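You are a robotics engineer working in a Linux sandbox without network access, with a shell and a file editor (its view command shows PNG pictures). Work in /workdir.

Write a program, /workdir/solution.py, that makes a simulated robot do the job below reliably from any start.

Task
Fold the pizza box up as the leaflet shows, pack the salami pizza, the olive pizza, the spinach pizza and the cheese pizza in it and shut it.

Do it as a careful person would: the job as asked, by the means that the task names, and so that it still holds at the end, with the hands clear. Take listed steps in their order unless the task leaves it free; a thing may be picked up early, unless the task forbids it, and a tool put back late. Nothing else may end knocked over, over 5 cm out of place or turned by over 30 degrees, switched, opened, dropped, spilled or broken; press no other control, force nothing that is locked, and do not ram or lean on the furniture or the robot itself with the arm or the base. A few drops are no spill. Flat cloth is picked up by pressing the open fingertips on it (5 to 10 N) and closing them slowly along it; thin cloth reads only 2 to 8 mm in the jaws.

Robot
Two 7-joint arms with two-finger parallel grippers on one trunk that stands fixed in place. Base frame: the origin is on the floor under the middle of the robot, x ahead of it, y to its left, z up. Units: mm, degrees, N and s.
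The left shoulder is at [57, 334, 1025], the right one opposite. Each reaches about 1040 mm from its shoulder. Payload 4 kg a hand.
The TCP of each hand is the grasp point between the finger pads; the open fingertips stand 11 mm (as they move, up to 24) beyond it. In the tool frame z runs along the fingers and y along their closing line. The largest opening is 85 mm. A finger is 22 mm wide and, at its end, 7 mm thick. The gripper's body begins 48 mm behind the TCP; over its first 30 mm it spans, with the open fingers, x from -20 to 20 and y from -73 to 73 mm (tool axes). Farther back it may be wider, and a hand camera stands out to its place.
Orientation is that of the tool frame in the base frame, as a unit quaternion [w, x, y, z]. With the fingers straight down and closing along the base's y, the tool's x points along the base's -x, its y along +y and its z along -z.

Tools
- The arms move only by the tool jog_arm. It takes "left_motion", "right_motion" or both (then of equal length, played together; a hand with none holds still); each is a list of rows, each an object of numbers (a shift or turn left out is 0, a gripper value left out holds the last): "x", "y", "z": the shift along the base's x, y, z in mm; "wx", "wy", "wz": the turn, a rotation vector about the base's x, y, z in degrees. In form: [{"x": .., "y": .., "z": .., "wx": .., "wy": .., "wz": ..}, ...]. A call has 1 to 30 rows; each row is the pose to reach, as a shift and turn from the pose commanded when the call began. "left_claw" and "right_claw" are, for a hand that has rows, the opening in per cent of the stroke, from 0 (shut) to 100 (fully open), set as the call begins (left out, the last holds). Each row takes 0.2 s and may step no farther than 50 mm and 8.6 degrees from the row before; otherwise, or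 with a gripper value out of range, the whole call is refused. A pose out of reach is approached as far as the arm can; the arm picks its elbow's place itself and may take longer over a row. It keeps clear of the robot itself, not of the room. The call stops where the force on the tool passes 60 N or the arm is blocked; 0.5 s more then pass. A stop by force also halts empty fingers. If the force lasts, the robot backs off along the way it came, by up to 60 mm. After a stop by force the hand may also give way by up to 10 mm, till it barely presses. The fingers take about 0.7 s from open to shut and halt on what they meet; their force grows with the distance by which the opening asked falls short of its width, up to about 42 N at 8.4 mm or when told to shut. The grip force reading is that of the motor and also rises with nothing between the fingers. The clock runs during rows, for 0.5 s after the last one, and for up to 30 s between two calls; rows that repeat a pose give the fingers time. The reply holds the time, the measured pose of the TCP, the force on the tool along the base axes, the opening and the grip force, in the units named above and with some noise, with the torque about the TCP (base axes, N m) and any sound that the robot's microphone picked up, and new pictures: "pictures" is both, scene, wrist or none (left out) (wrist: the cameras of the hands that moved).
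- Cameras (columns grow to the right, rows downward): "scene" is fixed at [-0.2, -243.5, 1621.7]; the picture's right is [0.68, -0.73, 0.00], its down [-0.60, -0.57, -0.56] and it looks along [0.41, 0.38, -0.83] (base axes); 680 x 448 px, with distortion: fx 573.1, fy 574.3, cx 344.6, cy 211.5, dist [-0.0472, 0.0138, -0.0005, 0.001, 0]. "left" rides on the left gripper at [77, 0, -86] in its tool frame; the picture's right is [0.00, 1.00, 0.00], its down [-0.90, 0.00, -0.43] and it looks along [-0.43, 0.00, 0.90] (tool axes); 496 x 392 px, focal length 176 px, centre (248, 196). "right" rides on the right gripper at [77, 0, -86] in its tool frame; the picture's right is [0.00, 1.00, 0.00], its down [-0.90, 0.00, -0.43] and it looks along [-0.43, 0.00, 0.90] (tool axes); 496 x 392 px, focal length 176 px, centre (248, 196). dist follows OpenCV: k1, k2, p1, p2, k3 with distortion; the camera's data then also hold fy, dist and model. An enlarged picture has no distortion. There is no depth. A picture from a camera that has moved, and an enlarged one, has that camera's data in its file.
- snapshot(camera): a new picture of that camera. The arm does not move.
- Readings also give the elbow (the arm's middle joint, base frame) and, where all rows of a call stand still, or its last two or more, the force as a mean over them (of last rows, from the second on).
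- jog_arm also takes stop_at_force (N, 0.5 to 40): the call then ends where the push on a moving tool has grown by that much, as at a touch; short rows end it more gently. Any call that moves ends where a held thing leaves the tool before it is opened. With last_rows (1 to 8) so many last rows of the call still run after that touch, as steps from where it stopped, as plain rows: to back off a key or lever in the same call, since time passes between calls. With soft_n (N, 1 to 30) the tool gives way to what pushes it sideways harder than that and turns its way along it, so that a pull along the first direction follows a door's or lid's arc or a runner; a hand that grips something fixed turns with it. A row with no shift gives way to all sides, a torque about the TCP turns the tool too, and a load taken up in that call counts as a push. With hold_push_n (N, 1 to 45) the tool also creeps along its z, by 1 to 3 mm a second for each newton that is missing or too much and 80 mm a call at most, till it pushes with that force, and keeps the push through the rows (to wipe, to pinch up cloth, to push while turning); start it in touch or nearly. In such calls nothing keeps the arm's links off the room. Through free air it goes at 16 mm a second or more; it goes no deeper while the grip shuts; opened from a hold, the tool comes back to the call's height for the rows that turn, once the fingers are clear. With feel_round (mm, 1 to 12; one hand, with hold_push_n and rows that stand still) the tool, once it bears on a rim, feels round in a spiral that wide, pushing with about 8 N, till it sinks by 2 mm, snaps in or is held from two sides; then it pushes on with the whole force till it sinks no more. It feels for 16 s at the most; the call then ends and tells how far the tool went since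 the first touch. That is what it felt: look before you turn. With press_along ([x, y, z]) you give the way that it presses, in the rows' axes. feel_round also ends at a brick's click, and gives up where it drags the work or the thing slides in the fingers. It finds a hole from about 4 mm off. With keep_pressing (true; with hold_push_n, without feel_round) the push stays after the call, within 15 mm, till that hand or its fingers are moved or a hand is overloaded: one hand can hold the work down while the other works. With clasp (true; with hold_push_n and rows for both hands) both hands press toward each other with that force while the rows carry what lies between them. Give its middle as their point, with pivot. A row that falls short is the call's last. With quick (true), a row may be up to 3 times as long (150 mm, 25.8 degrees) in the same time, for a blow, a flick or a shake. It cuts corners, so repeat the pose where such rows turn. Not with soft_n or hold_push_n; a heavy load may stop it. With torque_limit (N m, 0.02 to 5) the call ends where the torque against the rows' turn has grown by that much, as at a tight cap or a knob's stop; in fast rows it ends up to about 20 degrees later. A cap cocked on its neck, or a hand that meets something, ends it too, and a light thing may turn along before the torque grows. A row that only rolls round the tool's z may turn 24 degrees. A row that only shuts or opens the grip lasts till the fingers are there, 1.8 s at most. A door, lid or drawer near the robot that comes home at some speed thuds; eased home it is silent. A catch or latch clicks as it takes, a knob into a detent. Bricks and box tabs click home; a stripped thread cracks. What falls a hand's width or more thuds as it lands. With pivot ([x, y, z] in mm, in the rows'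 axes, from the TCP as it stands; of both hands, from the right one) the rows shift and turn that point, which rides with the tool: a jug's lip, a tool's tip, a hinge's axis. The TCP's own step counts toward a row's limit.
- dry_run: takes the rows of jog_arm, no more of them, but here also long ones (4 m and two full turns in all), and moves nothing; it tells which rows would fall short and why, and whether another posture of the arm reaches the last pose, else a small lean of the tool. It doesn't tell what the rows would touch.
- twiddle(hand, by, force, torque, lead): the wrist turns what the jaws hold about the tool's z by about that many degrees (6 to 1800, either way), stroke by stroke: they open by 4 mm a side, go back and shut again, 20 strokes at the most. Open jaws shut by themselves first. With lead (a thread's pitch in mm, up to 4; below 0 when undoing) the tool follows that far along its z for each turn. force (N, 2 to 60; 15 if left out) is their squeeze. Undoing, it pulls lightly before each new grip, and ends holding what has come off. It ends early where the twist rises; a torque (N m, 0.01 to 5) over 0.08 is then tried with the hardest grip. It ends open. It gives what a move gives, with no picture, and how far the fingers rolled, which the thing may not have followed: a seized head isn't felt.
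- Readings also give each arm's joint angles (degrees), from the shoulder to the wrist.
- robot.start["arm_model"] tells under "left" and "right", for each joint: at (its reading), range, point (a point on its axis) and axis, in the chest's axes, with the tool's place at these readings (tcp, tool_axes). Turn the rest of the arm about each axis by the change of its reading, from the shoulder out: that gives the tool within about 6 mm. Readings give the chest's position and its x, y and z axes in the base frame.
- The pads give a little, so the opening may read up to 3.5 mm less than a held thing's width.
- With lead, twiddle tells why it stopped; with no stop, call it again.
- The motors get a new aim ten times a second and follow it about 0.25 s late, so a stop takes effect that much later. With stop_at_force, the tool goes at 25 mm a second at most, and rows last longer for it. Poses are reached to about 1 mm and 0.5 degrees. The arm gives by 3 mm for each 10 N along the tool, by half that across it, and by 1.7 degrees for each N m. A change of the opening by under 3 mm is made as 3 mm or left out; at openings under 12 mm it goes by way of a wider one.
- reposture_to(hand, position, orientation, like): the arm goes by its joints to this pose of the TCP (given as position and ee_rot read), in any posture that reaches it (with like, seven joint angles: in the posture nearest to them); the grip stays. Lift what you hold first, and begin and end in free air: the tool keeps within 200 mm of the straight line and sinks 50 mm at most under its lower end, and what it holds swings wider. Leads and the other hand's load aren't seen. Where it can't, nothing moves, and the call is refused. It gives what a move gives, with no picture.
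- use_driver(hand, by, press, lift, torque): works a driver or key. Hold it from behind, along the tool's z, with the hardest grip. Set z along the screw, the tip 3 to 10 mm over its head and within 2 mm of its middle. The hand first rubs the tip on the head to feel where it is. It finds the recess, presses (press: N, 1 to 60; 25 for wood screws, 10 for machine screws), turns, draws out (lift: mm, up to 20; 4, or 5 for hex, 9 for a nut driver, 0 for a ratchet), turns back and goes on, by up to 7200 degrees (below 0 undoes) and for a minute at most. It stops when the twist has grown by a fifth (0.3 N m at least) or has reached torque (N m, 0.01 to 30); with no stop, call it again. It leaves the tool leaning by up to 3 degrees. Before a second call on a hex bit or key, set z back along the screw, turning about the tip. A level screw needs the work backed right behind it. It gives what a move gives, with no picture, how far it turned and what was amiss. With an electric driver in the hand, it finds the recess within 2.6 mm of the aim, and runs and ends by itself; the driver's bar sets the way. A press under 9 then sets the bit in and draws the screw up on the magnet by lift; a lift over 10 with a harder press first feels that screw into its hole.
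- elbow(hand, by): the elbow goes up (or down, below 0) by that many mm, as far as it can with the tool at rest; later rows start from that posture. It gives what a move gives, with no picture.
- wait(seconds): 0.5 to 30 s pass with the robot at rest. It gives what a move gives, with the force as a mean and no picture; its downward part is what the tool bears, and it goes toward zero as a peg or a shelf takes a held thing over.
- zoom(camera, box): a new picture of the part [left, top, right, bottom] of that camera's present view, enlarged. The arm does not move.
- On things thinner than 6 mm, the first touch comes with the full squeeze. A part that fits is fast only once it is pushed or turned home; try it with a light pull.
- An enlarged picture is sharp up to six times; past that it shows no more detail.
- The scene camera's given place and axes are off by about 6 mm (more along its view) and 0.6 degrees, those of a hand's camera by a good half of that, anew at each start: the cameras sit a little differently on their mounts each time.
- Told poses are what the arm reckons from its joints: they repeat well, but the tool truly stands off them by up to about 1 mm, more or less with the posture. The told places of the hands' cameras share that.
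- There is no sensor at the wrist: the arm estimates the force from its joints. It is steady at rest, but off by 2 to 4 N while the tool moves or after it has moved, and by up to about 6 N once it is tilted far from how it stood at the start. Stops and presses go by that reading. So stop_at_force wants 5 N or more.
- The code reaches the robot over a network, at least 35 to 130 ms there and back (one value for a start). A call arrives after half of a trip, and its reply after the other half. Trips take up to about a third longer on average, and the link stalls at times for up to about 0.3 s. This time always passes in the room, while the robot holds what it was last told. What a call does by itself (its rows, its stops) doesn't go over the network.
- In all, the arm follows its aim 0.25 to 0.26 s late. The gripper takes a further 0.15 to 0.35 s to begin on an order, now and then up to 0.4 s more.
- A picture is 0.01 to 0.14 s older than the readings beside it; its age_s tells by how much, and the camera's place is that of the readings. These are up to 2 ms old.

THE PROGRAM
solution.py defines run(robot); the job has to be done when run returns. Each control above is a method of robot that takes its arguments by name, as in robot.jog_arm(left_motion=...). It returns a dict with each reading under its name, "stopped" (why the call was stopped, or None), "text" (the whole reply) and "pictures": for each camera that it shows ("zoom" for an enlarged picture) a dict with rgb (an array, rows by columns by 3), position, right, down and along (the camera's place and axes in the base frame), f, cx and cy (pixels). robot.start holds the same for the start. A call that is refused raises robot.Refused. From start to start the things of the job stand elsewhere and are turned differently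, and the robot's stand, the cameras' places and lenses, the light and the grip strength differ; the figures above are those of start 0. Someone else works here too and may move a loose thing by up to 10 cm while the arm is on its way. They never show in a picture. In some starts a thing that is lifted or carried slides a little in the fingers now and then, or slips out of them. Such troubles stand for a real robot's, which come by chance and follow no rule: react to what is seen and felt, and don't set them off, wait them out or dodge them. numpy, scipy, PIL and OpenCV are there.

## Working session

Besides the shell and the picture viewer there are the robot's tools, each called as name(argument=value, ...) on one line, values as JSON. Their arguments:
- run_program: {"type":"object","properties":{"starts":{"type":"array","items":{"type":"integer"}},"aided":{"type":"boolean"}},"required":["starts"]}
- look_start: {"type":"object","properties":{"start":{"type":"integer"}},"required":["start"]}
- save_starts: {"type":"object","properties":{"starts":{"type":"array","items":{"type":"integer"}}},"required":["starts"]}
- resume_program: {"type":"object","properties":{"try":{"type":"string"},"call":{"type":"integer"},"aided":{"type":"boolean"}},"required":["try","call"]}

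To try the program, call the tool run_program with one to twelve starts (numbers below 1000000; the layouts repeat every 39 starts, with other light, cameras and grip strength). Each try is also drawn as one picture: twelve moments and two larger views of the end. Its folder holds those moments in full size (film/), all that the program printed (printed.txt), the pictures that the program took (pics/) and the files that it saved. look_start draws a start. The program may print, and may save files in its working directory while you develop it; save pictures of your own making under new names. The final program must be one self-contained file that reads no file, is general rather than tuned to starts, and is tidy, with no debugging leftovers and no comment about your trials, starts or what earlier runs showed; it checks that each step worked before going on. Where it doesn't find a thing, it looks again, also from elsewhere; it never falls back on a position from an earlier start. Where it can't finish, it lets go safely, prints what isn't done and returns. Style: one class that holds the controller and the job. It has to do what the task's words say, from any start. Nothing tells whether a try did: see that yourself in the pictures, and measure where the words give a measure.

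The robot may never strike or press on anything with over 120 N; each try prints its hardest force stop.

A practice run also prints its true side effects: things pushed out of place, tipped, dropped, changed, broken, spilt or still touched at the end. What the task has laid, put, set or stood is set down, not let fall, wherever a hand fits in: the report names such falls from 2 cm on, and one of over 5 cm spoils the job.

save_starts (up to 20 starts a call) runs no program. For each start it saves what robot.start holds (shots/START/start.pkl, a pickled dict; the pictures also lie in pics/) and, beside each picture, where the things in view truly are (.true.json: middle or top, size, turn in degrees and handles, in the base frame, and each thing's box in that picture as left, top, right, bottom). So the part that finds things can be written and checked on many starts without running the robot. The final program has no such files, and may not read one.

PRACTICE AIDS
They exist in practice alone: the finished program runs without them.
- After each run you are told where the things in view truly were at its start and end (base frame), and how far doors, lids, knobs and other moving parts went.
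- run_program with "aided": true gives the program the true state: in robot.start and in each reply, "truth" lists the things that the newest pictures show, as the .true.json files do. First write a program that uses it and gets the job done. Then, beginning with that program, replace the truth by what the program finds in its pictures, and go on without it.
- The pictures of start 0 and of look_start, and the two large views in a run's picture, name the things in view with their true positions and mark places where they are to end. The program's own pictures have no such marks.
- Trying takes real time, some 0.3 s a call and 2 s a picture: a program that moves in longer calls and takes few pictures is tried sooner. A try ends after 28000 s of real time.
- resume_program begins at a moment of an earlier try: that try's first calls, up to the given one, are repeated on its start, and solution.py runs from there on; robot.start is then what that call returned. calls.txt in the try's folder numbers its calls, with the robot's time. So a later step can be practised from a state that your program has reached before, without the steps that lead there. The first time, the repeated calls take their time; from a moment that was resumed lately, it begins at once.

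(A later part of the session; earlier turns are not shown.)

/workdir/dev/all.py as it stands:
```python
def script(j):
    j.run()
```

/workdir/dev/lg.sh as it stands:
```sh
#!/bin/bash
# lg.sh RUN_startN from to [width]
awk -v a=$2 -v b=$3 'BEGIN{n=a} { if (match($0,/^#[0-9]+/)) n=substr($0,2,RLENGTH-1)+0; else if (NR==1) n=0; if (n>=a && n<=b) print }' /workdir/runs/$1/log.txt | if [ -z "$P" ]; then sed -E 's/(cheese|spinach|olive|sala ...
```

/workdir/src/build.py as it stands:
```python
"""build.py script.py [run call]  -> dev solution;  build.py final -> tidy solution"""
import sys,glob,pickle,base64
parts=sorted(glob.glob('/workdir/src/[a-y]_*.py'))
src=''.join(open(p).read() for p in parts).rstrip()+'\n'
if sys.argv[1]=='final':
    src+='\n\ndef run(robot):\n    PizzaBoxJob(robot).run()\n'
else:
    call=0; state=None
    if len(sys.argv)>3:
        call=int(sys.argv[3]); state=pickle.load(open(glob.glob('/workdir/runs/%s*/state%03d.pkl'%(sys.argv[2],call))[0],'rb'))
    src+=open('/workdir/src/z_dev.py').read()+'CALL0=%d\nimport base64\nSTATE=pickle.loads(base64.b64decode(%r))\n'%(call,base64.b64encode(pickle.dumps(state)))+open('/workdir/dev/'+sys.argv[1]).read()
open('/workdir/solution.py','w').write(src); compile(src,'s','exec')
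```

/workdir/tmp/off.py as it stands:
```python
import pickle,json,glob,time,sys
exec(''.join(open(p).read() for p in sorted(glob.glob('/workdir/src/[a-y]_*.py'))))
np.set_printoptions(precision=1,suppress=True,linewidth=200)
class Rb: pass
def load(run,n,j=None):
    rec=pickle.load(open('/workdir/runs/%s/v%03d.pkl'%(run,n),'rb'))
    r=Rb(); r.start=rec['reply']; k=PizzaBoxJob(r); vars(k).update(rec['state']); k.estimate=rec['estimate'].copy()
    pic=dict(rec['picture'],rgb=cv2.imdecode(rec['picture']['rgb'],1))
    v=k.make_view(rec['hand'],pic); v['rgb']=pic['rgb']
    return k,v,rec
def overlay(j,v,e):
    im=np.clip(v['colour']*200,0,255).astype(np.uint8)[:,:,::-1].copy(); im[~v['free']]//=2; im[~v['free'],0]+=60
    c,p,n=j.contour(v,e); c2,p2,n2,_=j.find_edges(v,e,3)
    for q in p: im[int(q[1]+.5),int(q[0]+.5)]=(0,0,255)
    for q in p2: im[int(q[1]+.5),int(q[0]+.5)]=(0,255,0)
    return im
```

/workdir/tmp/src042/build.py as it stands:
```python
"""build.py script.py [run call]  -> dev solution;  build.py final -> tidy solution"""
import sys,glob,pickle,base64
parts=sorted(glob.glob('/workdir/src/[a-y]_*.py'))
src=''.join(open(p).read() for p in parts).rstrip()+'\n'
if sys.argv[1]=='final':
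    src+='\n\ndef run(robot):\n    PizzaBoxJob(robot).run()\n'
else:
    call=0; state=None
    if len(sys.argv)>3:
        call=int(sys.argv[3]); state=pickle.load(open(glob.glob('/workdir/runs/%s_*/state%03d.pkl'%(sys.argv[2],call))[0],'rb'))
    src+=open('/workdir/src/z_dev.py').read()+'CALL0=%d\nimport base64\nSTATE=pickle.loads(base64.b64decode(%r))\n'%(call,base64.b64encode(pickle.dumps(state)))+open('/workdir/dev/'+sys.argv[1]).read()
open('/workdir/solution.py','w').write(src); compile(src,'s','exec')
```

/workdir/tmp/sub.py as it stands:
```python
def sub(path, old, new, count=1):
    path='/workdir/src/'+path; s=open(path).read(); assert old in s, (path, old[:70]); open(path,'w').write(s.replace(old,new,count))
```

resume_program(try="042_start30", call=504, aided=true)

```text
start 30: the program ran to its end; ended at 867 s after 41 calls; force stops 0; side effects: none; picture: runs/046_start30/film.png
truly, at the start (base frame, mm): pizza box middle [510.0, 59.0, 741.0], turned 5.0 degrees; salami pizza middle [515.0, -274.0, 760.0], turned -91.0 degrees; pizza box inside top [510.0, 61.0, 743.0], turned 5.0 degrees; olive pizza middle [511.0, -191.0, 760.0], turned -89.0 degrees; spinach pizza middle [629.0, -270.0, 760.0], turned -87.0 degrees; cheese pizza middle [625.0, -186.0, 760.0], turned -85.0 degrees; pizza box right side middle [626.0, 69.0, 741.0], turned to 0.0 degrees (shut 90.0, open 0.0); pizza box back wall middle [500.0, 180.0, 741.0], turned to -0.0 degrees (shut 90.0, open 0.0); pizza box right back ear middle [615.0, 189.0, 741.0], turned to 0.0 degrees (shut 90.0, open 0.0); pizza box front wall middle [521.0, -61.0, 741.0], turned to -0.0 degrees (shut 90.0, open 0.0); pizza box left side middle [395.0, 49.0, 741.0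], turned to 0.0 degrees (shut 90.0, open 0.0); pizza box right front ear middle [636.0, -53.0, 741.0], turned to -0.0 degrees (shut 90.0, open 0.0); pizza box wall top middle [523.0, -88.0, 741.0], turned to -0.0 degrees (shut 90.0, open 0.0); pizza box left back ear middle [385.0, 169.0, 741.0], turned to 0.0 degrees (shut 90.0, open 0.0); leaflet middle [796.0, 136.0, 873.0], turned -84.0 degrees; pizza box inner wall middle [526.0, -115.0, 741.0], turned to 0.0 degrees (shut 90.0, open 0.0)
truly, at the end (base frame, mm): pizza box middle [477.0, 65.0, 741.0], turned 1.0 degrees; salami pizza middle [512.0, 108.0, 753.0], turned -179.0 degrees; pizza box inside top [477.0, 67.0, 743.0], turned 1.0 degrees; olive pizza middle [439.0, 107.0, 753.0], turned -179.0 degrees; spinach pizza middle [514.0, 31.0, 753.0], turned -179.0 degrees; cheese pizza middle [442.0, 29.0, 753.0], turned -178.0 degrees; pizza box wall top middle [480.0, -28.0, 790.0], turned to 88.9 degrees (shut 90.0, open 0.0); pizza box front wall middle [480.0, -32.0, 766.0], turned to 89.4 degrees (shut 90.0, open 0.0); pizza box inner wall middle [479.0, -24.0, 766.0], turned to 90.2 degrees (shut 90.0, open 0.0); pizza box lid flap middle [479.0, -20.0, 763.0], turned to 85.2 degrees (shut 90.0, open 0.0); pizza box left side middle [385.0, 63.0, 766.0], turned to 89.6 degrees (shut 90.0, open 0.0); pizza box left lid wing middle [394.0, 68.0, 768.0], turned to 102.2 degrees (shut 90.0, open 0.0); pizza box lid middle [477.0, 72.0, 786.0], turned to 94.5 degrees (shut 90.0, open 0.0); pizza box right lid wing middle [562.0, 72.0, 767.0], turned to 97.1 degrees (shut 90.0, open 0.0); serving board middle [570.0, -230.0, 745.0], turned -88.0 degrees; pizza box left back ear middle [410.0, 157.0,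 766.0], turned to 89.4 degrees (shut 90.0, open 0.0)
truly, parts that move: pizza box right side turns from 90 (shut) to 0 (open) degrees: 0 at the start, 0 to 89.6 on the way, 89.6 at the end; pizza box back wall turns from 90 (shut) to 0 (open) degrees: -0 at the start, -0 to 90.7 on the way, 87.6 at the end; pizza box right back ear turns from 90 (shut) to 0 (open) degrees: 0 at the start, 0 to 93.8 on the way, 89.6 at the end; pizza box front wall turns from 90 (shut) to 0 (open) degrees: -0 at the start, -0 to 89.4 on the way, 89.4 at the end; pizza box left side turns from 90 (shut) to 0 (open) degrees: 0 at the start, 0 to 89.6 on the way, 89.6 at the end; pizza box right front ear turns from 90 (shut) to 0 (open) degrees: -0 at the start, -0 to -0 on the way, -0 at the end; pizza box wall top turns from 90 (shut) to 0 (open) degrees: -0 at the start, -0 to 89 on the way, 88.9 at the end; pizza box left back ear turns from 90 (shut) to 0 (open) degrees: 0 at the start, 0 to 94.8 on the way, 89.4 at the end
Done: the box is folded, packed and shut.
```

```bash
cd /workdir && dev/lg.sh 046_start30 510 511 150; dev/lg.sh 046_start30 520 546 150
```

```text
#510 797s spoil L [0.4 72.1 75.3 179.9 -0.3 -74.6] F[-1. 2.8 -1.3] o85.2 g0 
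 T: pizza box [477, 69, 743] y1.0 t1 back_wall=91 lid=16
#511 800s spoil L [0.1 51.6 48.6 179.8 -0.1 -22.5] F[-1.2 -0.1 1.6] o85.2 g0 
 T: pizza box [476, 69, 741] y1.0 t0 lid=71
#520 820s spoil R [-110.3 -150. 169.6 -90. -0.1 29.8] F[1.2] o0.0 g26 
 T: back_wall=51
 E#522 R [0.88, 0.64, 0.46, 0.97] [476.6 68.1 739.9 1.4] err [0.6 -0.9] near wing 100(102), far wing 101(97), flap 65(56)
 LID False
#525 825s spoil L [-0.2 379.2 269.5 179.8 -0.1 -30.] F[-0.6 -2.2 -1.] o85.2 g0 R [-0.7 -110.8 130.7 -90. 0.3 35.] F[0.1 1.4 -1.6] o0.0 g26 
 E#527 R [0.95, 0.0, 0.26, 0.95] [476.5 68. 739.9 1.5] err [0.5 -1.] near wing 100(102), far wing 101(97), flap 65(56)
#528 829s spoil L [-0.4 318.4 75. 179.8 -0.1 -30.] F[0.8 -1.6 -1.1] o85.2 g0 R [0.8 -118.4 24. -90. 0. 35.] F[0.9 2.5 -0.9] o0.0 g26 
 T: Fback_ear=90 Nback_ear=90
#529 830s spoil R [1. -107.9 21. -90. 0. 35.] F[1.3 2.6 -1.] o0.0 g26 
#530 835s spoil L [-0.2 71.3 75.2 180. -0.1 -74.3] F[0.6 1.5 -2.6] o85.2 g1 
 T: pizza box [476, 66, 741] y2.0 t0 back_wall=90
#531 838s spoil L [0.5 50.8 47.9 180.3 -0. -22.7] F[-0.3 1.7 0.2] o85.2 g1 
 T: lid=71
#532 840s spoil R [0.3 -129.4 74. -90.1 0.2 35.1] F[0.9 2.6 -2.6] o0.0 g26 
#533 842s spoil R [1.1 -91.6 64.7 -90.2 0.1 34.8] F[2.8 -0.4 -1.1] o0.0 g25 
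 T: lid_flap=96 back_wall=88
#534 844s spoil L [1.8 51.5 42.1 180.2 0.1 -10.4] F[-0.9 0.4 8.] o86.8 g3 R [0.2 -108.4 60.2 -90. 0. 35.] F[2.6 2.8 -0.8] o0.0 g26 
 T: lid=81 back_wall=90
#535 847s spoil R [1.1 -58.4 86.2 -90.1 0.1 35.2] F[0.6 0.3 -2.1] o0.0 g26 
#536 848s spoil R [1.1 -58.7 74.2 -90. 0. 35.] F[0.7 2.1 -0.8] o0.0 g26 stopped in row 4 (left hand): LEFT
 T: lid_flap=91 lid=88 back_wall=88
#537 852s spoil R [0.4 -58.7 50.8 -89.9 0.1 35.2] F[-0.6 0.7 9.9] o0.0 g25 
 T: lid_flap=85 lid=94
#538 855s spoil L [0.7 232.1 272.2 180.2 0.2 -10.4] F[1.2 -1.8 -1.5] o85.2 g0 
#539 858s spoil R [0.6 -59.3 145.4 -90.1 0.2 35.1] F[1.3 4.4 -0.1] o0.0 g26 
#541 865s spoil R [-110.4 -150.3 164.6 -89.9 -0.1 29.9] F[-0.1 1.8 -1.] o0.0 g26 
 T: Nback_ear=89
 E#543 R [0.72, 0.95, 0.71, 0.72] [477.6 64.4 739.9 1.6] err [0.6 -0.6] near back ear 95(89), far back ear 95(90), far wing 101(97)
 LID True
Done: the box is folded, packed and shut.
real time 144.10288500785828 cpu 1.843297831
```

```bash
cd /workdir && python3 src/build.py all.py && nproc
```

```text
2
```

run_program(starts=[10,36,16,24,28,11,17,1], aided=true)

```text
start 10: the program ran to its end; ended at 90 s after 51 calls; force stops 0; side effects: pizza box is still touched; picture: runs/047_start10/film.png
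truly, at the start (base frame, mm): pizza box middle [392.0, 83.0, 741.0], turned -4.0 degrees; salami pizza middle [291.0, -288.0, 760.0], turned -92.0 degrees; pizza box inside top [392.0, 85.0, 743.0], turned -4.0 degrees; olive pizza middle [289.0, -204.0, 760.0], turned -90.0 degrees; spinach pizza middle [405.0, -286.0, 760.0], turned -88.0 degrees; cheese pizza middle [403.0, -202.0, 760.0], turned -86.0 degrees; pizza box front wall middle [385.0, -37.0, 741.0], turned to -0.0 degrees (shut 90.0, open 0.0); pizza box wall top middle [383.0, -65.0, 741.0], turned to -0.0 degrees (shut 90.0, open 0.0); pizza box inner wall middle [381.0, -91.0, 741.0], turned to 0.0 degrees (shut 90.0, open 0.0); pizza box left front ear middle [269.0, -31.0, 741.0], turned to -0.0 degrees (shut 90.0, open 0.0); pizza box left side middle [277.0, 91.0, 741.0], turned to 0.0 degrees (shut 90.0, open 0.0); pizza box right front ear middle [500.0, -46.0, 741.0], turned to -0.0 degrees (shut 90.0, open 0.0); pizza box right side middle [508.0, 76.0, 741.0], turned to 0.0 degrees (shut 90.0, open 0.0); pizza box back wall middle [400.0, 204.0, 741.0], turned to -0.0 degrees (shut 90.0, open 0.0); pizza box left back ear middle [285.0, 211.0, 741.0], turned to 0.0 degrees (shut 90.0, open 0.0); pizza box right back ear middle [515.0, 196.0, 741.0], turned to 0.0 degrees (shut 90.0, open 0.0)
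truly, at the end (base frame, mm): pizza box middle [252.0, 249.0, 742.0], turned 5.0 degrees; salami pizza middle [291.0, -288.0, 760.0], turned -92.0 degrees; pizza box inside top [252.0, 251.0, 743.0], turned 5.0 degrees; olive pizza middle [289.0, -204.0, 760.0], turned -90.0 degrees; spinach pizza middle [405.0, -286.0, 760.0], turned -88.0 degrees; cheese pizza middle [403.0, -202.0, 760.0], turned -86.0 degrees; pizza box lid flap middle [223.0, 595.0, 741.0], turned to 0.0 degrees (shut 90.0, open 0.0); pizza box left side middle [137.0, 239.0, 742.0], turned to 0.0 degrees (shut 90.0, open 0.0); pizza box left lid wing middle [126.0, 479.0, 742.0], turned to 0.3 degrees (shut 90.0, open 0.0); pizza box back wall middle [242.0, 369.0, 742.0], turned to 0.6 degrees (shut 90.0, open 0.0); pizza box lid middle [232.0, 484.0, 742.0], turned to -0.9 degrees (shut 90.0, open 0.0); pizza box front wall middle [262.0, 129.0, 742.0], turned to 0.1 degrees (shut 90.0, open 0.0); pizza box left back ear middle [127.0, 359.0, 742.0], turned to 0.1 degrees (shut 90.0, open 0.0); pizza box right side middle [367.0, 259.0, 742.0], turned to 0.2 degrees (shut 90.0, open 0.0); pizza box left front ear middle [147.0, 117.0, 742.0], turned to 0.0 degrees (shut 90.0, open 0.0); pizza box wall top middle [264.0, 101.0, 742.0], turned to -0.0 degrees (shut 90.0, open 0.0)
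truly, parts that move: pizza box front wall turns from 90 (shut) to 0 (open) degrees: -0 at the start, -0 to 0.1 on the way, 0.1 at the end; pizza box wall top turns from 90 (shut) to 0 (open) degrees: -0 at the start, -0 to -0 on the way, -0 at the end; pizza box inner wall turns from 90 (shut) to 0 (open) degrees: 0 at the start, 0 to 0 on the way, -0 at the end; pizza box left front ear turns from 90 (shut) to 0 (open) degrees: -0 at the start, -0 to -0 on the way, 0 at the end; pizza box left side turns from 90 (shut) to 0 (open) degrees: 0 at the start, 0 to 0.5 on the way, 0 at the end; pizza box right front ear turns from 90 (shut) to 0 (open) degrees: -0 at the start, -0 to -0 on the way, 0 at the end; pizza box right side turns from 90 (shut) to 0 (open) degrees: 0 at the start, 0 to 0.2 on the way, 0.2 at the end; pizza box back wall turns from 90 (shut) to 0 (open) degrees: -0 at the start, -0 to 4.5 on the way, 0.6 at the end
Could not lay the blank square: the box was lost from sight.
Could not lay the blank square: it found no way there; nothing moved.
Could not lay the blank square: it found no way there; nothing moved.
Not done: lay the blank square, fold the near side, fold the far side, tuck the far back ear, tuck the near back ear, tuck the near front ear, tuck the far front ear, fold and latch the front wall, slide the tray to the board, fold the far wing, fold the flap, fold the near wing, raise the lid, pack the salami pizza, pack the olive pizza, pack the spinach pizza, pack the cheese pizza, shut the lid.

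start 36: the program ran to its end; ended at 732 s after 492 calls; force stops 0; side effects: pz olive broken; pz olive was dropped, not set down; olive pizza was let fall 5 cm into its place; picture: runs/047_start36/film.png
truly, at the start (base frame, mm): pizza box middle [567.0, 264.0, 741.0], turned 2.0 degrees; salami pizza middle [542.0, -86.0, 760.0], turned -84.0 degrees; pizza box inside top [566.0, 266.0, 743.0], turned 2.0 degrees; olive pizza middle [529.0, -3.0, 760.0], turned -82.0 degrees; spinach pizza middle [655.0, -68.0, 760.0], turned -80.0 degrees; cheese pizza middle [642.0, 15.0, 760.0], turned -78.0 degrees; pizza box left side middle [451.0, 259.0, 741.0], turned to 0.0 degrees (shut 90.0, open 0.0); pizza box back wall middle [562.0, 385.0, 741.0], turned to -0.0 degrees (shut 90.0, open 0.0); pizza box front wall middle [571.0, 143.0, 741.0], turned to -0.0 degrees (shut 90.0, open 0.0); pizza box left back ear middle [446.0, 380.0, 741.0], turned to 0.0 degrees (shut 90.0, open 0.0); pizza box left front ear middle [456.0, 137.0, 741.0], turned to -0.0 degrees (shut 90.0, open 0.0); pizza box right side middle [682.0, 269.0, 741.0], turned to 0.0 degrees (shut 90.0, open 0.0); pizza box wall top middle [573.0, 116.0, 741.0], turned to -0.0 degrees (shut 90.0, open 0.0); pizza box inner wall middle [574.0, 89.0, 741.0], turned to 0.0 degrees (shut 90.0, open 0.0); pizza box right back ear middle [677.0, 389.0, 741.0], turned to 0.0 degrees (shut 90.0, open 0.0); pizza box right front ear middle [687.0, 146.0, 741.0], turned to -0.0 degrees (shut 90.0, open 0.0)
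truly, at the end (base frame, mm): pizza box middle [485.0, 180.0, 741.0], turned 2.0 degrees; salami pizza middle [518.0, 224.0, 753.0], turned -178.0 degrees; pizza box inside top [484.0, 182.0, 743.0], turned 2.0 degrees; olive pizza middle [447.0, 220.0, 753.0], turned -178.0 degrees; spinach pizza middle [655.0, -68.0, 760.0], turned -80.0 degrees; cheese pizza middle [642.0, 15.0, 760.0], turned -78.0 degrees; pizza box lid flap middle [474.0, 455.0, 906.0], turned to 56.1 degrees (shut 90.0, open 0.0); pizza box left lid wing middle [393.0, 373.0, 846.0], turned to 98.8 degrees (shut 90.0, open 0.0); pizza box lid middle [476.0, 385.0, 829.0], turned to -0.5 degrees (shut 90.0, open 0.0); pizza box right lid wing middle [561.0, 379.0, 846.0], turned to 97.1 degrees (shut 90.0, open 0.0); pizza box left back ear middle [416.0, 269.0, 766.0], turned to 92.9 degrees (shut 90.0, open 0.0); pizza box left side middle [393.0, 176.0, 766.0], turned to 89.2 degrees (shut 90.0, open 0.0); pizza box wall top middle [488.0, 87.0, 790.0], turned to 88.2 degrees (shut 90.0, open 0.0); pizza box back wall middle [480.0, 295.0, 757.0], turned to 39.2 degrees (shut 90.0, open 0.0); pizza box right back ear middle [546.0, 275.0, 766.0], turned to 92.5 degrees (shut 90.0, open 0.0); pizza box inner wall middle [488.0, 90.0, 766.0], turned to 90.9 degrees (shut 90.0, open 0.0)
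truly, parts that move: pizza box left side turns from 90 (shut) to 0 (open) degrees: 0 at the start, 0 to 144.9 on the way, 89.2 at the end; pizza box back wall turns from 90 (shut) to 0 (open) degrees: -0 at the start, -0.2 to 39.3 on the way, 39.2 at the end; pizza box front wall turns from 90 (shut) to 0 (open) degrees: -0 at the start, -0 to 90.5 on the way, 89.4 at the end; pizza box left back ear turns from 90 (shut) to 0 (open) degrees: 0 at the start, -24.5 to 172 on the way, 92.9 at the end; pizza box left front ear turns from 90 (shut) to 0 (open) degrees: -0 at the start, -24.5 to 172 on the way, 89.6 at the end; pizza box right side turns from 90 (shut) to 0 (open) degrees: 0 at the start, 0 to 142.3 on the way, 89.1 at the end; pizza box wall top turns from 90 (shut) to 0 (open) degrees: -0 at the start, -0 to 89.8 on the way, 88.2 at the end; pizza box inner wall turns from 90 (shut) to 0 (open) degrees: 0 at the start, 0 to 125.1 on the way, 90.9 at the end
Could not pack the olive pizza: the olive pizza could not be packed.
Could not pack the olive pizza: it found no way there; nothing moved.
Could not pack the olive pizza: it found no way there; nothing moved.
Not done: pack the olive pizza, pack the spinach pizza, pack the cheese pizza, shut the lid.

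start 16: the program ran to its end; ended at 826 s after 535 calls; force stops 0; side effects: none; picture: runs/047_start16/film.png
truly, at the start (base frame, mm): pizza box middle [557.0, 262.0, 741.0], turned 5.0 degrees; salami pizza middle [444.0, -76.0, 760.0], turned -98.0 degrees; pizza box inside top [557.0, 263.0, 743.0], turned 5.0 degrees; olive pizza middle [451.0, 8.0, 760.0], turned -96.0 degrees; spinach pizza middle [558.0, -86.0, 760.0], turned -94.0 degrees; cheese pizza middle [565.0, -2.0, 760.0], turned -92.0 degrees; pizza box back wall middle [547.0, 382.0, 741.0], turned to -0.0 degrees (shut 90.0, open 0.0); pizza box left side middle [442.0, 252.0, 741.0], turned to 0.0 degrees (shut 90.0, open 0.0); pizza box left back ear middle [432.0, 371.0, 741.0], turned to 0.0 degrees (shut 90.0, open 0.0); pizza box right side middle [672.0, 272.0, 741.0], turned to 0.0 degrees (shut 90.0, open 0.0); pizza box right back ear middle [662.0, 391.0, 741.0], turned to 0.0 degrees (shut 90.0, open 0.0); leaflet middle [800.0, 298.0, 873.0], turned -84.0 degrees; pizza box front wall middle [568.0, 141.0, 741.0], turned to -0.0 degrees (shut 90.0, open 0.0); pizza box lid middle [537.0, 497.0, 741.0], turned to 0.0 degrees (shut 90.0, open 0.0); pizza box wall top middle [570.0, 114.0, 741.0], turned to -0.0 degrees (shut 90.0, open 0.0); pizza box left front ear middle [453.0, 130.0, 741.0], turned to -0.0 degrees (shut 90.0, open 0.0)
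truly, at the end (base frame, mm): pizza box middle [485.0, 178.0, 741.0], turned 1.0 degrees; pizza box inside top [485.0, 180.0, 743.0], turned 1.0 degrees; spinach pizza middle [521.0, 142.0, 753.0], turned -179.0 degrees; cheese pizza middle [449.0, 141.0, 753.0], turned -179.0 degrees; pizza box wall top middle [486.0, 85.0, 790.0], turned to 88.7 degrees (shut 90.0, open 0.0); pizza box front wall middle [486.0, 81.0, 766.0], turned to 89.4 degrees (shut 90.0, open 0.0); pizza box inner wall middle [486.0, 88.0, 766.0], turned to 90.4 degrees (shut 90.0, open 0.0); pizza box lid flap middle [486.0, 93.0, 763.0], turned to 85.2 degrees (shut 90.0, open 0.0); pizza box left side middle [393.0, 177.0, 766.0], turned to 89.6 degrees (shut 90.0, open 0.0); serving board middle [505.0, -39.0, 745.0], turned -95.0 degrees; pizza box left lid wing middle [400.0, 182.0, 767.0], turned to 98.2 degrees (shut 90.0, open 0.0); pizza box lid middle [485.0, 185.0, 786.0], turned to 94.5 degrees (shut 90.0, open 0.0); pizza box right lid wing middle [570.0, 184.0, 767.0], turned to 95.2 degrees (shut 90.0, open 0.0); pizza box left back ear middle [419.0, 271.0, 766.0], turned to 89.4 degrees (shut 90.0, open 0.0); pizza box right side middle [576.0, 179.0, 766.0], turned to 89.6 degrees (shut 90.0, open 0.0); pizza box back wall middle [484.0, 276.0, 766.0], turned to 87.5 degrees (shut 90.0, open 0.0)
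truly, parts that move: pizza box back wall turns from 90 (shut) to 0 (open) degrees: -0 at the start, -0.2 to 90.6 on the way, 87.5 at the end; pizza box left side turns from 90 (shut) to 0 (open) degrees: 0 at the start, 0 to 144.2 on the way, 89.6 at the end; pizza box left back ear turns from 90 (shut) to 0 (open) degrees: 0 at the start, -22.5 to 172 on the way, 89.4 at the end; pizza box right side turns from 90 (shut) to 0 (open) degrees: 0 at the start, 0 to 142.5 on the way, 89.6 at the end; pizza box right back ear turns from 90 (shut) to 0 (open) degrees: 0 at the start, -18 to 172 on the way, 89.5 at the end; pizza box front wall turns from 90 (shut) to 0 (open) degrees: -0 at the start, -0 to 90.5 on the way, 89.4 at the end; pizza box lid turns from 90 (shut) to 0 (open) degrees: 0 at the start, -1.1 to 94.6 on the way, 94.5 at the end; pizza box wall top turns from 90 (shut) to 0 (open) degrees: -0 at the start, -0 to 90.4 on the way, 88.7 at the end
Done: the box is folded, packed and shut.

start 24: the program ran to its end; ended at 879 s after 572 calls; force stops 0; side effects: none; picture: runs/047_start24/film.png
truly, at the start (base frame, mm): pizza box middle [384.0, 272.0, 741.0], turned -5.0 degrees; salami pizza middle [395.0, -80.0, 760.0], turned -92.0 degrees; pizza box inside top [384.0, 273.0, 743.0], turned -5.0 degrees; olive pizza middle [394.0, 4.0, 760.0], turned -90.0 degrees; spinach pizza middle [509.0, -79.0, 760.0], turned -88.0 degrees; cheese pizza middle [508.0, 5.0, 760.0], turned -86.0 degrees; leaflet middle [682.0, 321.0, 873.0], turned -89.0 degrees; serving board middle [451.0, -38.0, 745.0], turned -89.0 degrees; pizza box right back ear middle [510.0, 381.0, 741.0], turned to 0.0 degrees (shut 90.0, open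 0.0); green shaker lid middle [670.0, 0.0, 820.0], turned -90.0 degrees; pizza box back wall middle [396.0, 392.0, 741.0], turned to -0.0 degrees (shut 90.0, open 0.0); pizza box right lid wing middle [512.0, 500.0, 741.0], turned to 0.0 degrees (shut 90.0, open 0.0); pizza box right side middle [499.0, 261.0, 741.0], turned to 0.0 degrees (shut 90.0, open 0.0); pizza box lid middle [406.0, 507.0, 741.0], turned to 0.0 degrees (shut 90.0, open 0.0); oregano shaker middle [670.0, 0.0, 776.0], turned -90.0 degrees; pizza box inner wall middle [368.0, 97.0, 741.0], turned to 0.0 degrees (shut 90.0, open 0.0)
truly, at the end (base frame, mm): pizza box middle [383.0, 166.0, 741.0], turned -1.0 degrees; pizza box inside top [383.0, 168.0, 743.0], turned -1.0 degrees; spinach pizza middle [420.0, 129.0, 753.0], turned 179.0 degrees; cheese pizza middle [347.0, 130.0, 753.0], turned 179.0 degrees; pizza box wall top middle [382.0, 73.0, 790.0], turned to 88.7 degrees (shut 90.0, open 0.0); pizza box front wall middle [382.0, 70.0, 766.0], turned to 89.4 degrees (shut 90.0, open 0.0); pizza box inner wall middle [382.0, 77.0, 766.0], turned to 90.5 degrees (shut 90.0, open 0.0); pizza box lid flap middle [382.0, 81.0, 763.0], turned to 85.3 degrees (shut 90.0, open 0.0); pizza box left side middle [291.0, 168.0, 766.0], turned to 89.6 degrees (shut 90.0, open 0.0); pizza box left lid wing middle [299.0, 172.0, 767.0], turned to 98.9 degrees (shut 90.0, open 0.0); pizza box lid middle [383.0, 173.0, 786.0], turned to 94.4 degrees (shut 90.0, open 0.0); serving board middle [452.0, -37.0, 745.0], turned -89.0 degrees; pizza box right lid wing middle [469.0, 169.0, 767.0], turned to 94.4 degrees (shut 90.0, open 0.0); pizza box back wall middle [385.0, 264.0, 766.0], turned to 87.6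 degrees (shut 90.0, open 0.0); pizza box right side middle [475.0, 165.0, 766.0], turned to 89.6 degrees (shut 90.0, open 0.0); pizza box left back ear middle [320.0, 261.0, 766.0], turned to 90.2 degrees (shut 90.0, open 0.0)
truly, parts that move: pizza box right back ear turns from 90 (shut) to 0 (open) degrees: 0 at the start, -16 to 172 on the way, 91.8 at the end; pizza box back wall turns from 90 (shut) to 0 (open) degrees: -0 at the start, -0.3 to 90.6 on the way, 87.6 at the end; pizza box right lid wing turns from 90 (shut) to 0 (open) degrees: 0 at the start, 0 to 165.1 on the way, 94.4 at the end; pizza box right side turns from 90 (shut) to 0 (open) degrees: 0 at the start, 0 to 141.8 on the way, 89.6 at the end; pizza box lid turns from 90 (shut) to 0 (open) degrees: 0 at the start, -1.1 to 94.4 on the way, 94.4 at the end; pizza box inner wall turns from 90 (shut) to 0 (open) degrees: 0 at the start, 0 to 123.2 on the way, 90.5 at the end; pizza box left back ear turns from 90 (shut) to 0 (open) degrees: 0 at the start, -22.9 to 172 on the way, 90.2 at the end; pizza box left lid wing turns from 90 (shut) to 0 (open) degrees: 0 at the start, 0 to 172 on the way, 98.9 at the end
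Done: the box is folded, packed and shut.

start 28: the program ran to its end; ended at 77 s after 51 calls; force stops 0; side effects: none; picture: runs/047_start28/film.png
truly, at the start (base frame, mm): pizza box middle [409.0, 92.0, 741.0], turned 8.0 degrees; salami pizza middle [355.0, -298.0, 760.0], turned -94.0 degrees; pizza box inside top [409.0, 93.0, 743.0], turned 8.0 degrees; olive pizza middle [356.0, -214.0, 760.0], turned -92.0 degrees; spinach pizza middle [469.0, -300.0, 760.0], turned -90.0 degrees; cheese pizza middle [470.0, -216.0, 760.0], turned -88.0 degrees; pizza box right side middle [524.0, 108.0, 741.0], turned to 0.0 degrees (shut 90.0, open 0.0); leaflet middle [682.0, 223.0, 873.0], turned -87.0 degrees; pizza box right back ear middle [507.0, 227.0, 741.0], turned to 0.0 degrees (shut 90.0, open 0.0); pizza box right front ear middle [541.0, -13.0, 741.0], turned to -0.0 degrees (shut 90.0, open 0.0); pizza box back wall middle [392.0, 211.0, 741.0], turned to -0.0 degrees (shut 90.0, open 0.0); pizza box front wall middle [426.0, -28.0, 741.0], turned to -0.0 degrees (shut 90.0, open 0.0); pizza box wall top middle [430.0, -55.0, 741.0], turned to -0.0 degrees (shut 90.0, open 0.0); pizza box inner wall middle [434.0, -82.0, 741.0], turned to 0.0 degrees (shut 90.0, open 0.0); pizza box right lid wing middle [481.0, 344.0, 741.0], turned to 0.0 degrees (shut 90.0, open 0.0); pizza box left side middle [295.0, 76.0, 741.0], turned to 0.0 degrees (shut 90.0, open 0.0)
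truly, at the end (base frame, mm): pizza box middle [261.0, 251.0, 742.0], turned -2.0 degrees; pizza box inside top [261.0, 253.0, 743.0], turned -2.0 degrees; spinach pizza middle [469.0, -300.0, 760.0], turned -90.0 degrees; cheese pizza middle [470.0, -216.0, 760.0], turned -88.0 degrees; pizza box lid flap middle [272.0, 599.0, 740.0], turned to 0.1 degrees (shut 90.0, open 0.0); pizza box left side middle [145.0, 255.0, 742.0], turned to 1.1 degrees (shut 90.0, open 0.0); pizza box left lid wing middle [163.0, 494.0, 741.0], turned to 0.0 degrees (shut 90.0, open 0.0); pizza box lid middle [269.0, 488.0, 742.0], turned to -1.6 degrees (shut 90.0, open 0.0); pizza box back wall middle [265.0, 372.0, 742.0], turned to 1.1 degrees (shut 90.0, open 0.0); pizza box left back ear middle [149.0, 375.0, 742.0], turned to 0.1 degrees (shut 90.0, open 0.0); pizza box front wall middle [257.0, 131.0, 742.0], turned to 0.3 degrees (shut 90.0, open 0.0); pizza box right side middle [376.0, 248.0, 742.0], turned to 0.3 degrees (shut 90.0, open 0.0); pizza box left front ear middle [141.0, 133.0, 742.0], turned to 0.0 degrees (shut 90.0, open 0.0); pizza box wall top middle [256.0, 103.0, 742.0], turned to -0.0 degrees (shut 90.0, open 0.0); pizza box right back ear middle [380.0, 368.0, 742.0], turned to 0.0 degrees (shut 90.0, open 0.0); pizza box inner wall middle [255.0, 76.0, 742.0], turned to -0.0 degrees (shut 90.0, open 0.0)
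truly, parts that move: pizza box right side turns from 90 (shut) to 0 (open) degrees: 0 at the start, 0 to 0.3 on the way, 0.3 at the end; pizza box right back ear turns from 90 (shut) to 0 (open) degrees: 0 at the start, 0 to 0 on the way, 0 at the end; pizza box right front ear turns from 90 (shut) to 0 (open) degrees: -0 at the start, -0 to -0 on the way, 0 at the end; pizza box back wall turns from 90 (shut) to 0 (open) degrees: -0 at the start, -0 to 6.6 on the way, 1.1 at the end; pizza box front wall turns from 90 (shut) to 0 (open) degrees: -0 at the start, -0 to 0.3 on the way, 0.3 at the end; pizza box wall top turns from 90 (shut) to 0 (open) degrees: -0 at the start, -0 to -0 on the way, -0 at the end; pizza box inner wall turns from 90 (shut) to 0 (open) degrees: 0 at the start, 0 to 0 on the way, -0 at the end; pizza box right lid wing turns from 90 (shut) to 0 (open) degrees: 0 at the start, 0 to 0.1 on the way, 0.1 at the end
Could not lay the blank square: the box was lost from sight.
Could not lay the blank square: it found no way there; nothing moved.
Could not lay the blank square: it found no way there; nothing moved.
Not done: lay the blank square, fold the near side, fold the far side, tuck the far back ear, tuck the near back ear, tuck the near front ear, tuck the far front ear, fold and latch the front wall, slide the tray to the board, fold the far wing, fold the flap, fold the near wing, raise the lid, pack the salami pizza, pack the olive pizza, pack the spinach pizza, pack the cheese pizza, shut the lid.

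start 11: the program ran to its end; ended at 1194 s after 679 calls; force stops 0; side effects: none; picture: runs/047_start11/film.png
truly, at the start (base frame, mm): pizza box middle [315.0, 246.0, 741.0], turned 0.0 degrees; salami pizza middle [334.0, -141.0, 760.0], turned -85.0 degrees; pizza box inside top [315.0, 248.0, 743.0], turned 0.0 degrees; olive pizza middle [323.0, -58.0, 760.0], turned -83.0 degrees; spinach pizza middle [447.0, -126.0, 760.0], turned -81.0 degrees; cheese pizza middle [436.0, -43.0, 760.0], turned -79.0 degrees; leaflet middle [656.0, 273.0, 873.0], turned -85.0 degrees; pizza box right back ear middle [431.0, 365.0, 741.0], turned to 0.0 degrees (shut 90.0, open 0.0); pizza box right lid wing middle [423.0, 485.0, 741.0], turned to 0.0 degrees (shut 90.0, open 0.0); green shaker lid middle [620.0, -50.0, 820.0], turned -90.0 degrees; pizza box right side middle [431.0, 245.0, 741.0], turned to 0.0 degrees (shut 90.0, open 0.0); serving board middle [385.0, -92.0, 745.0], turned -82.0 degrees; oregano shaker middle [620.0, -50.0, 776.0], turned -90.0 degrees; pizza box back wall middle [316.0, 367.0, 741.0], turned to -0.0 degrees (shut 90.0, open 0.0); pizza box lid middle [317.0, 482.0, 741.0], turned to 0.0 degrees (shut 90.0, open 0.0); pizza box lid flap middle [317.0, 593.0, 741.0], turned to 0.0 degrees (shut 90.0, open 0.0)
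truly, at the end (base frame, mm): pizza box middle [357.0, 107.0, 741.0], turned 0.0 degrees; salami pizza middle [392.0, 152.0, 753.0], turned 180.0 degrees; pizza box inside top [357.0, 109.0, 743.0], turned 0.0 degrees; olive pizza middle [321.0, 151.0, 753.0], turned -180.0 degrees; spinach pizza middle [393.0, 74.0, 753.0], turned -180.0 degrees; cheese pizza middle [321.0, 74.0, 753.0], turned -180.0 degrees; pizza box lid flap middle [356.0, 176.0, 973.0], turned to -2.5 degrees (shut 90.0, open 0.0); pizza box wall top middle [357.0, 14.0, 790.0], turned to 88.4 degrees (shut 90.0, open 0.0); pizza box front wall middle [357.0, 10.0, 766.0], turned to 89.4 degrees (shut 90.0, open 0.0); pizza box inner wall middle [357.0, 18.0, 766.0], turned to 90.7 degrees (shut 90.0, open 0.0); pizza box lid middle [356.0, 207.0, 867.0], turned to 55.8 degrees (shut 90.0, open 0.0); pizza box left side middle [265.0, 107.0, 766.0], turned to 89.1 degrees (shut 90.0, open 0.0); serving board middle [385.0, -92.0, 745.0], turned -82.0 degrees; pizza box left lid wing middle [272.0, 188.0, 864.0], turned to 97.4 degrees (shut 90.0, open 0.0); pizza box right lid wing middle [444.0, 189.0, 864.0], turned to 88.9 degrees (shut 90.0, open 0.0); pizza box back wall middle [356.0, 219.0, 760.0], turned to 51.0 degrees (shut 90.0, open 0.0)
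truly, parts that move: pizza box right back ear turns from 90 (shut) to 0 (open) degrees: 0 at the start, -17.4 to 172 on the way, 89.9 at the end; pizza box right lid wing turns from 90 (shut) to 0 (open) degrees: 0 at the start, 0 to 159.4 on the way, 88.9 at the end; pizza box right side turns from 90 (shut) to 0 (open) degrees: 0 at the start, 0 to 142.3 on the way, 89.1 at the end; pizza box back wall turns from 90 (shut) to 0 (open) degrees: -0 at the start, -0.2 to 90.6 on the way, 51 at the end; pizza box lid turns from 90 (shut) to 0 (open) degrees: 0 at the start, -1 to 92.3 on the way, 55.8 at the end; pizza box lid flap turns from 90 (shut) to 0 (open) degrees: 0 at the start, -31.1 to 110.6 on the way, -2.5 at the end; pizza box inner wall turns from 90 (shut) to 0 (open) degrees: 0 at the start, 0 to 123.2 on the way, 90.7 at the end; pizza box left side turns from 90 (shut) to 0 (open) degrees: 0 at the start, 0 to 144.8 on the way, 89.1 at the end
Could not shut the lid: the lid would not stay shut.
Could not shut the lid: the lid would not stay shut.
Could not shut the lid: the lid would not stay shut.
Not done: shut the lid.

start 17: the program ran to its end; ended at 189 s after 99 calls; force stops 0; side effects: none; picture: runs/047_start17/film.png
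truly, at the start (base frame, mm): pizza box middle [331.0, 160.0, 741.0], turned -11.0 degrees; salami pizza middle [290.0, -186.0, 760.0], turned -92.0 degrees; pizza box inside top [331.0, 162.0, 743.0], turned -11.0 degrees; olive pizza middle [289.0, -102.0, 760.0], turned -90.0 degrees; spinach pizza middle [404.0, -183.0, 760.0], turned -88.0 degrees; cheese pizza middle [402.0, -99.0, 760.0], turned -86.0 degrees; leaflet middle [643.0, 248.0, 873.0], turned -85.0 degrees; pizza box right side middle [444.0, 138.0, 741.0], turned to 0.0 degrees (shut 90.0, open 0.0); pizza box right back ear middle [468.0, 256.0, 741.0], turned to 0.0 degrees (shut 90.0, open 0.0); green shaker lid middle [620.0, -100.0, 820.0], turned -90.0 degrees; pizza box right front ear middle [421.0, 18.0, 741.0], turned to -0.0 degrees (shut 90.0, open 0.0); serving board middle [346.0, -143.0, 745.0], turned -89.0 degrees; oregano shaker middle [620.0, -100.0, 776.0], turned -90.0 degrees; pizza box back wall middle [354.0, 279.0, 741.0], turned to -0.0 degrees (shut 90.0, open 0.0); pizza box front wall middle [308.0, 42.0, 741.0], turned to -0.0 degrees (shut 90.0, open 0.0); pizza box wall top middle [302.0, 15.0, 741.0], turned to -0.0 degrees (shut 90.0, open 0.0)
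truly, at the end (base frame, mm): pizza box middle [247.0, 335.0, 742.0], turned 7.0 degrees; salami pizza middle [290.0, -186.0, 760.0], turned -92.0 degrees; pizza box inside top [246.0, 337.0, 743.0], turned 7.0 degrees; olive pizza middle [289.0, -102.0, 760.0], turned -90.0 degrees; spinach pizza middle [404.0, -183.0, 760.0], turned -88.0 degrees; pizza box lid middle [219.0, 570.0, 742.0], turned to -0.1 degrees (shut 90.0, open 0.0); pizza box lid flap middle [207.0, 680.0, 741.0], turned to 0.1 degrees (shut 90.0, open 0.0); pizza box left lid wing middle [114.0, 561.0, 742.0], turned to 0.1 degrees (shut 90.0, open 0.0); pizza box right lid wing middle [324.0, 585.0, 742.0], turned to 0.1 degrees (shut 90.0, open 0.0); pizza box left side middle [132.0, 322.0, 742.0], turned to 0.0 degrees (shut 90.0, open 0.0); pizza box right side middle [362.0, 348.0, 742.0], turned to 0.0 degrees (shut 90.0, open 0.0); pizza box front wall middle [261.0, 215.0, 742.0], turned to 0.2 degrees (shut 90.0, open 0.0); pizza box back wall middle [233.0, 455.0, 742.0], turned to 0.0 degrees (shut 90.0, open 0.0); pizza box wall top middle [264.0, 188.0, 742.0], turned to 0.0 degrees (shut 90.0, open 0.0); pizza box left back ear middle [118.0, 441.0, 742.0], turned to 0.6 degrees (shut 90.0, open 0.0); pizza box left front ear middle [146.0, 200.0, 742.0], turned to 0.5 degrees (shut 90.0, open 0.0)
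truly, parts that move: pizza box right side turns from 90 (shut) to 0 (open) degrees: 0 at the start, 0 to 0 on the way, 0 at the end; pizza box right back ear turns from 90 (shut) to 0 (open) degrees: 0 at the start, 0 to 0 on the way, 0 at the end; pizza box right front ear turns from 90 (shut) to 0 (open) degrees: -0 at the start, -0 to 0.1 on the way, 0.1 at the end; pizza box back wall turns from 90 (shut) to 0 (open) degrees: -0 at the start, -0 to 0.2 on the way, 0 at the end; pizza box front wall turns from 90 (shut) to 0 (open) degrees: -0 at the start, -0 to 0.3 on the way, 0.2 at the end; pizza box wall top turns from 90 (shut) to 0 (open) degrees: -0 at the start, -0 to -0 on the way, 0 at the end; pizza box inner wall turns from 90 (shut) to 0 (open) degrees: 0 at the start, 0 to 0 on the way, 0 at the end; pizza box left back ear turns from 90 (shut) to 0 (open) degrees: 0 at the start, 0 to 0.6 on the way, 0.6 at the end
Could not lay the blank square: a stance was out of reach.
Could not lay the blank square: the blank did not keep still for the cameras.
Could not lay the blank square: it found no way there; nothing moved.
Not done: lay the blank square, fold the near side, fold the far side, tuck the far back ear, tuck the near back ear, tuck the near front ear, tuck the far front ear, fold and latch the front wall, slide the tray to the board, fold the far wing, fold the flap, fold the near wing, raise the lid, pack the salami pizza, pack the olive pizza, pack the spinach pizza, pack the cheese pizza, shut the lid.

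start 1: the program ran to its end; ended at 490 s after 253 calls; force stops 0; side effects: none; picture: runs/047_start1/film.png
truly, at the start (base frame, mm): pizza box middle [408.0, 169.0, 741.0], turned -10.0 degrees; salami pizza middle [388.0, -183.0, 760.0], turned -102.0 degrees; pizza box inside top [408.0, 170.0, 743.0], turned -10.0 degrees; olive pizza middle [402.0, -100.0, 760.0], turned -100.0 degrees; spinach pizza middle [500.0, -202.0, 760.0], turned -98.0 degrees; cheese pizza middle [514.0, -119.0, 760.0], turned -96.0 degrees; serving board middle [451.0, -151.0, 745.0], turned -99.0 degrees; pizza box right side middle [522.0, 149.0, 741.0], turned to 0.0 degrees (shut 90.0, open 0.0); pizza box right back ear middle [542.0, 268.0, 741.0], turned to 0.0 degrees (shut 90.0, open 0.0); green shaker lid middle [720.0, -100.0, 820.0], turned -90.0 degrees; pizza box back wall middle [429.0, 288.0, 741.0], turned to -0.0 degrees (shut 90.0, open 0.0); pizza box right front ear middle [501.0, 29.0, 741.0], turned to -0.0 degrees (shut 90.0, open 0.0); pizza box front wall middle [388.0, 50.0, 741.0], turned to -0.0 degrees (shut 90.0, open 0.0); oregano shaker middle [720.0, -100.0, 776.0], turned -90.0 degrees; pizza box wall top middle [383.0, 23.0, 741.0], turned to -0.0 degrees (shut 90.0, open 0.0); pizza box right lid wing middle [553.0, 387.0, 741.0], turned to 0.0 degrees (shut 90.0, open 0.0)
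truly, at the end (base frame, mm): pizza box middle [410.0, 170.0, 742.0], turned -10.0 degrees; salami pizza middle [388.0, -183.0, 760.0], turned -102.0 degrees; pizza box inside top [410.0, 172.0, 743.0], turned -10.0 degrees; olive pizza middle [402.0, -100.0, 760.0], turned -100.0 degrees; pizza box lid middle [449.0, 403.0, 741.0], turned to 0.0 degrees (shut 90.0, open 0.0); pizza box lid flap middle [468.0, 513.0, 742.0], turned to 0.0 degrees (shut 90.0, open 0.0); pizza box left lid wing middle [345.0, 424.0, 742.0], turned to 0.0 degrees (shut 90.0, open 0.0); pizza box right lid wing middle [554.0, 389.0, 742.0], turned to 0.0 degrees (shut 90.0, open 0.0); pizza box right side middle [524.0, 151.0, 742.0], turned to 0.0 degrees (shut 90.0, open 0.0); pizza box left side middle [296.0, 190.0, 742.0], turned to 0.0 degrees (shut 90.0, open 0.0); pizza box front wall middle [390.0, 51.0, 742.0], turned to 0.0 degrees (shut 90.0, open 0.0); pizza box back wall middle [430.0, 290.0, 741.0], turned to -0.0 degrees (shut 90.0, open 0.0); pizza box wall top middle [385.0, 24.0, 742.0], turned to -0.0 degrees (shut 90.0, open 0.0); pizza box right front ear middle [503.0, 30.0, 742.0], turned to 0.0 degrees (shut 90.0, open 0.0); pizza box left front ear middle [275.0, 69.0, 742.0], turned to 0.0 degrees (shut 90.0, open 0.0); pizza box right back ear middle [544.0, 270.0, 742.0], turned to 0.0 degrees (shut 90.0, open 0.0)
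truly, parts that move: pizza box right side turns from 90 (shut) to 0 (open) degrees: 0 at the start, 0 to 0 on the way, 0 at the end; pizza box right back ear turns from 90 (shut) to 0 (open) degrees: 0 at the start, 0 to 0 on the way, 0 at the end; pizza box back wall turns from 90 (shut) to 0 (open) degrees: -0 at the start, -0 to -0 on the way, -0 at the end; pizza box right front ear turns from 90 (shut) to 0 (open) degrees: -0 at the start, -0 to -0 on the way, 0 at the end; pizza box front wall turns from 90 (shut) to 0 (open) degrees: -0 at the start, -0 to -0 on the way, 0 at the end; pizza box wall top turns from 90 (shut) to 0 (open) degrees: -0 at the start, -0 to -0 on the way, -0 at the end; pizza box right lid wing turns from 90 (shut) to 0 (open) degrees: 0 at the start, 0 to 0 on the way, 0 at the end; pizza box inner wall turns from 90 (shut) to 0 (open) degrees: 0 at the start, 0 to 0 on the way, -0 at the end
Could not lay the blank square: the blank did not keep still for the cameras.
Could not lay the blank square: the blank did not keep still for the cameras.
Could not lay the blank square: the blank did not keep still for the cameras.
Not done: lay the blank square, fold the near side, fold the far side, tuck the far back ear, tuck the near back ear, tuck the near front ear, tuck the far front ear, fold and latch the front wall, slide the tray to the board, fold the far wing, fold the flap, fold the near wing, raise the lid, pack the salami pizza, pack the olive pizza, pack the spinach pizza, pack the cheese pizza, shut the lid.
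```

```bash
cd /workdir
for s in 10 28 17 1; do echo == $s; grep -h "E#\|REFUSED" runs/047_start$s/log.txt | head -4 | sed -E 's/ +/ /g' | cut -c1-230; done
cat > tmp/t10.py <<'E'
import sys; sys.path.insert(0,'/workdir/tmp')
from off import *
ims=[]
for s in (10,28,17,1):
    fs=sorted(glob.glob('/workdir/runs/047_start%d/v*.pkl'%s))[:2]
    row=[]
    for f in fs[:1]:
        j,v,rec=load('047_start%d'%s,int(f[-7:-4]))
        k=np.zeros(v['kind'].shape+(3,),np.uint8); k[v['kind']>0]=(0,128,255); k[v['kind']<0]=(255,255,255)
        row+=[v['rgb'][:,:,::-1],k]
    ims.append(np.vstack(row))
cv2.imwrite('/workdir/tmp/a.png',cv2.resize(np.hstack(ims),None,fx=.75,fy=.75,interpolation=cv2.INTER_AREA))
E
python3 tmp/t10.py
```

```text
== 10
 E#17 calib True L[-2.8 1.2 7.5 0.2 -0.1 -0. ] R[ 1.6 -2.5 3.5 -0. 0.2 0.2] [392.2 83.4 737.3 -3.6] err [ 0.2 0.4 -2.7 0.4] 
 E#21 calib True L[-2.8 3.1 5.4 0. -0. -0.2] R[ 1.4 -1.7 0.8 -0.1 0.3 0. ] [391.8 83.5 740. -3.7] err [-0.2 0.5 -0. 0.3] 
 E#33 L [0.45, 0.45, 0.45, 0.45, 0.42, 0.43, 0.43, 0.43, 0.42, 0.42, 0.42, 0.42] [225.8 246.5 740. 0. ] err [-26.2 -2.5 -0. -5. ] 
REFUSED ['take_postures'] it found no way there; nothing moved
== 28
 E#17 calib True L[-3.1 -0.7 -1.5 0.2 -0.2 -0.1] R[-0.7 -1.3 2.8 -0.3 0.1 -0. ] [408.5 91.9 738.9 8.2] err [-0.5 -0.1 -1.1 0.2] 
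 E#21 calib True L[-3.2 0.3 -2.3 0.1 -0.2 -0.1] R[-0.6 -0.8 1.6 -0.4 0.2 -0.1] [408.4 91.9 740. 8.1] err [-0.6 -0.1 -0. 0.1] 
 E#33 L [0.34, 0.34, 0.34, 0.34, 0.38, 0.37, 0.37, 0.38, 0.38, 0.38, 0.38, 0.39] [236.4 254.9 740. 0. ] err [-24.6 3.9 -0. 2. ] 
REFUSED ['take_postures'] it found no way there; nothing moved
== 17
 E#17 calib True L[ 1.6 0. 2.8 -0. -0.3 0.4] R[ 0.8 -4.3 5.5 0.2 0.3 0.4] [330.5 160.3 738.9 -11. ] err [-0.5 0.3 -1.1 -0. ] 
 E#21 calib True L[ 1.5 1.2 2.1 -0.1 -0.3 0.4] R[ 0.9 -3.8 4.4 0.2 0.4 0.4] [330.4 160.4 740. -11.1] err [-0.6 -0.6 0. -0.1] 
 E#49 calib False L[ 1.7 0.5 1.2 0. -0.2 0.1] R[ 0.3 -3.1 5. 0.1 0.2 0.3] [245. 333.6 740.4 6.5] err [-1. 0.6 0.4 -0.5] 
 E#62 calib False L[ 1.7 0.3 1.1 0.1 -0.2 0.2] R[ 0.1 -3.1 5.4 0.1 0.2 0.3] [245.4 333.9 740.2 6.6] err [-0.6 -0.1 0.2 -0.4] 
== 1
 E#17 calib True L[-5.5 -3.5 -0.8 0. -0.2 -0.1] R[ 1.2 -1.9 -0.6 -0.1 0.1 -0. ] [408.2 168.1 736.7 -9.8] err [ 0.2 -0.9 -3.3 0.2] 
 E#21 calib False L[-5.8 -0.9 -2.9 -0.2 -0.2 -0.1] R[ 1. -1. -3.6 -0.2 0.1 -0.1] [407.7 168.2 739.5 -9.9] err [-0.3 -0.8 -0.5 0.1] 
 E#35 calib True L[-5. -3.7 -1. 0.1 -0.2 -0.1] R[ 1.2 -2.5 -0.8 0. 0.1 -0. ] [408.3 168.2 736.9 -9.7] err [ 0.3 -0.8 -3.1 0.3] 
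 E#39 calib False L[-5.2 -1.5 -3. -0.1 -0.2 -0.1] R[ 1. -1.6 -3.5 -0.1 0.1 -0.1] [407.9 168.3 739.5 -9.8] err [-0.1 -0.7 -0.5 0.2] 
```

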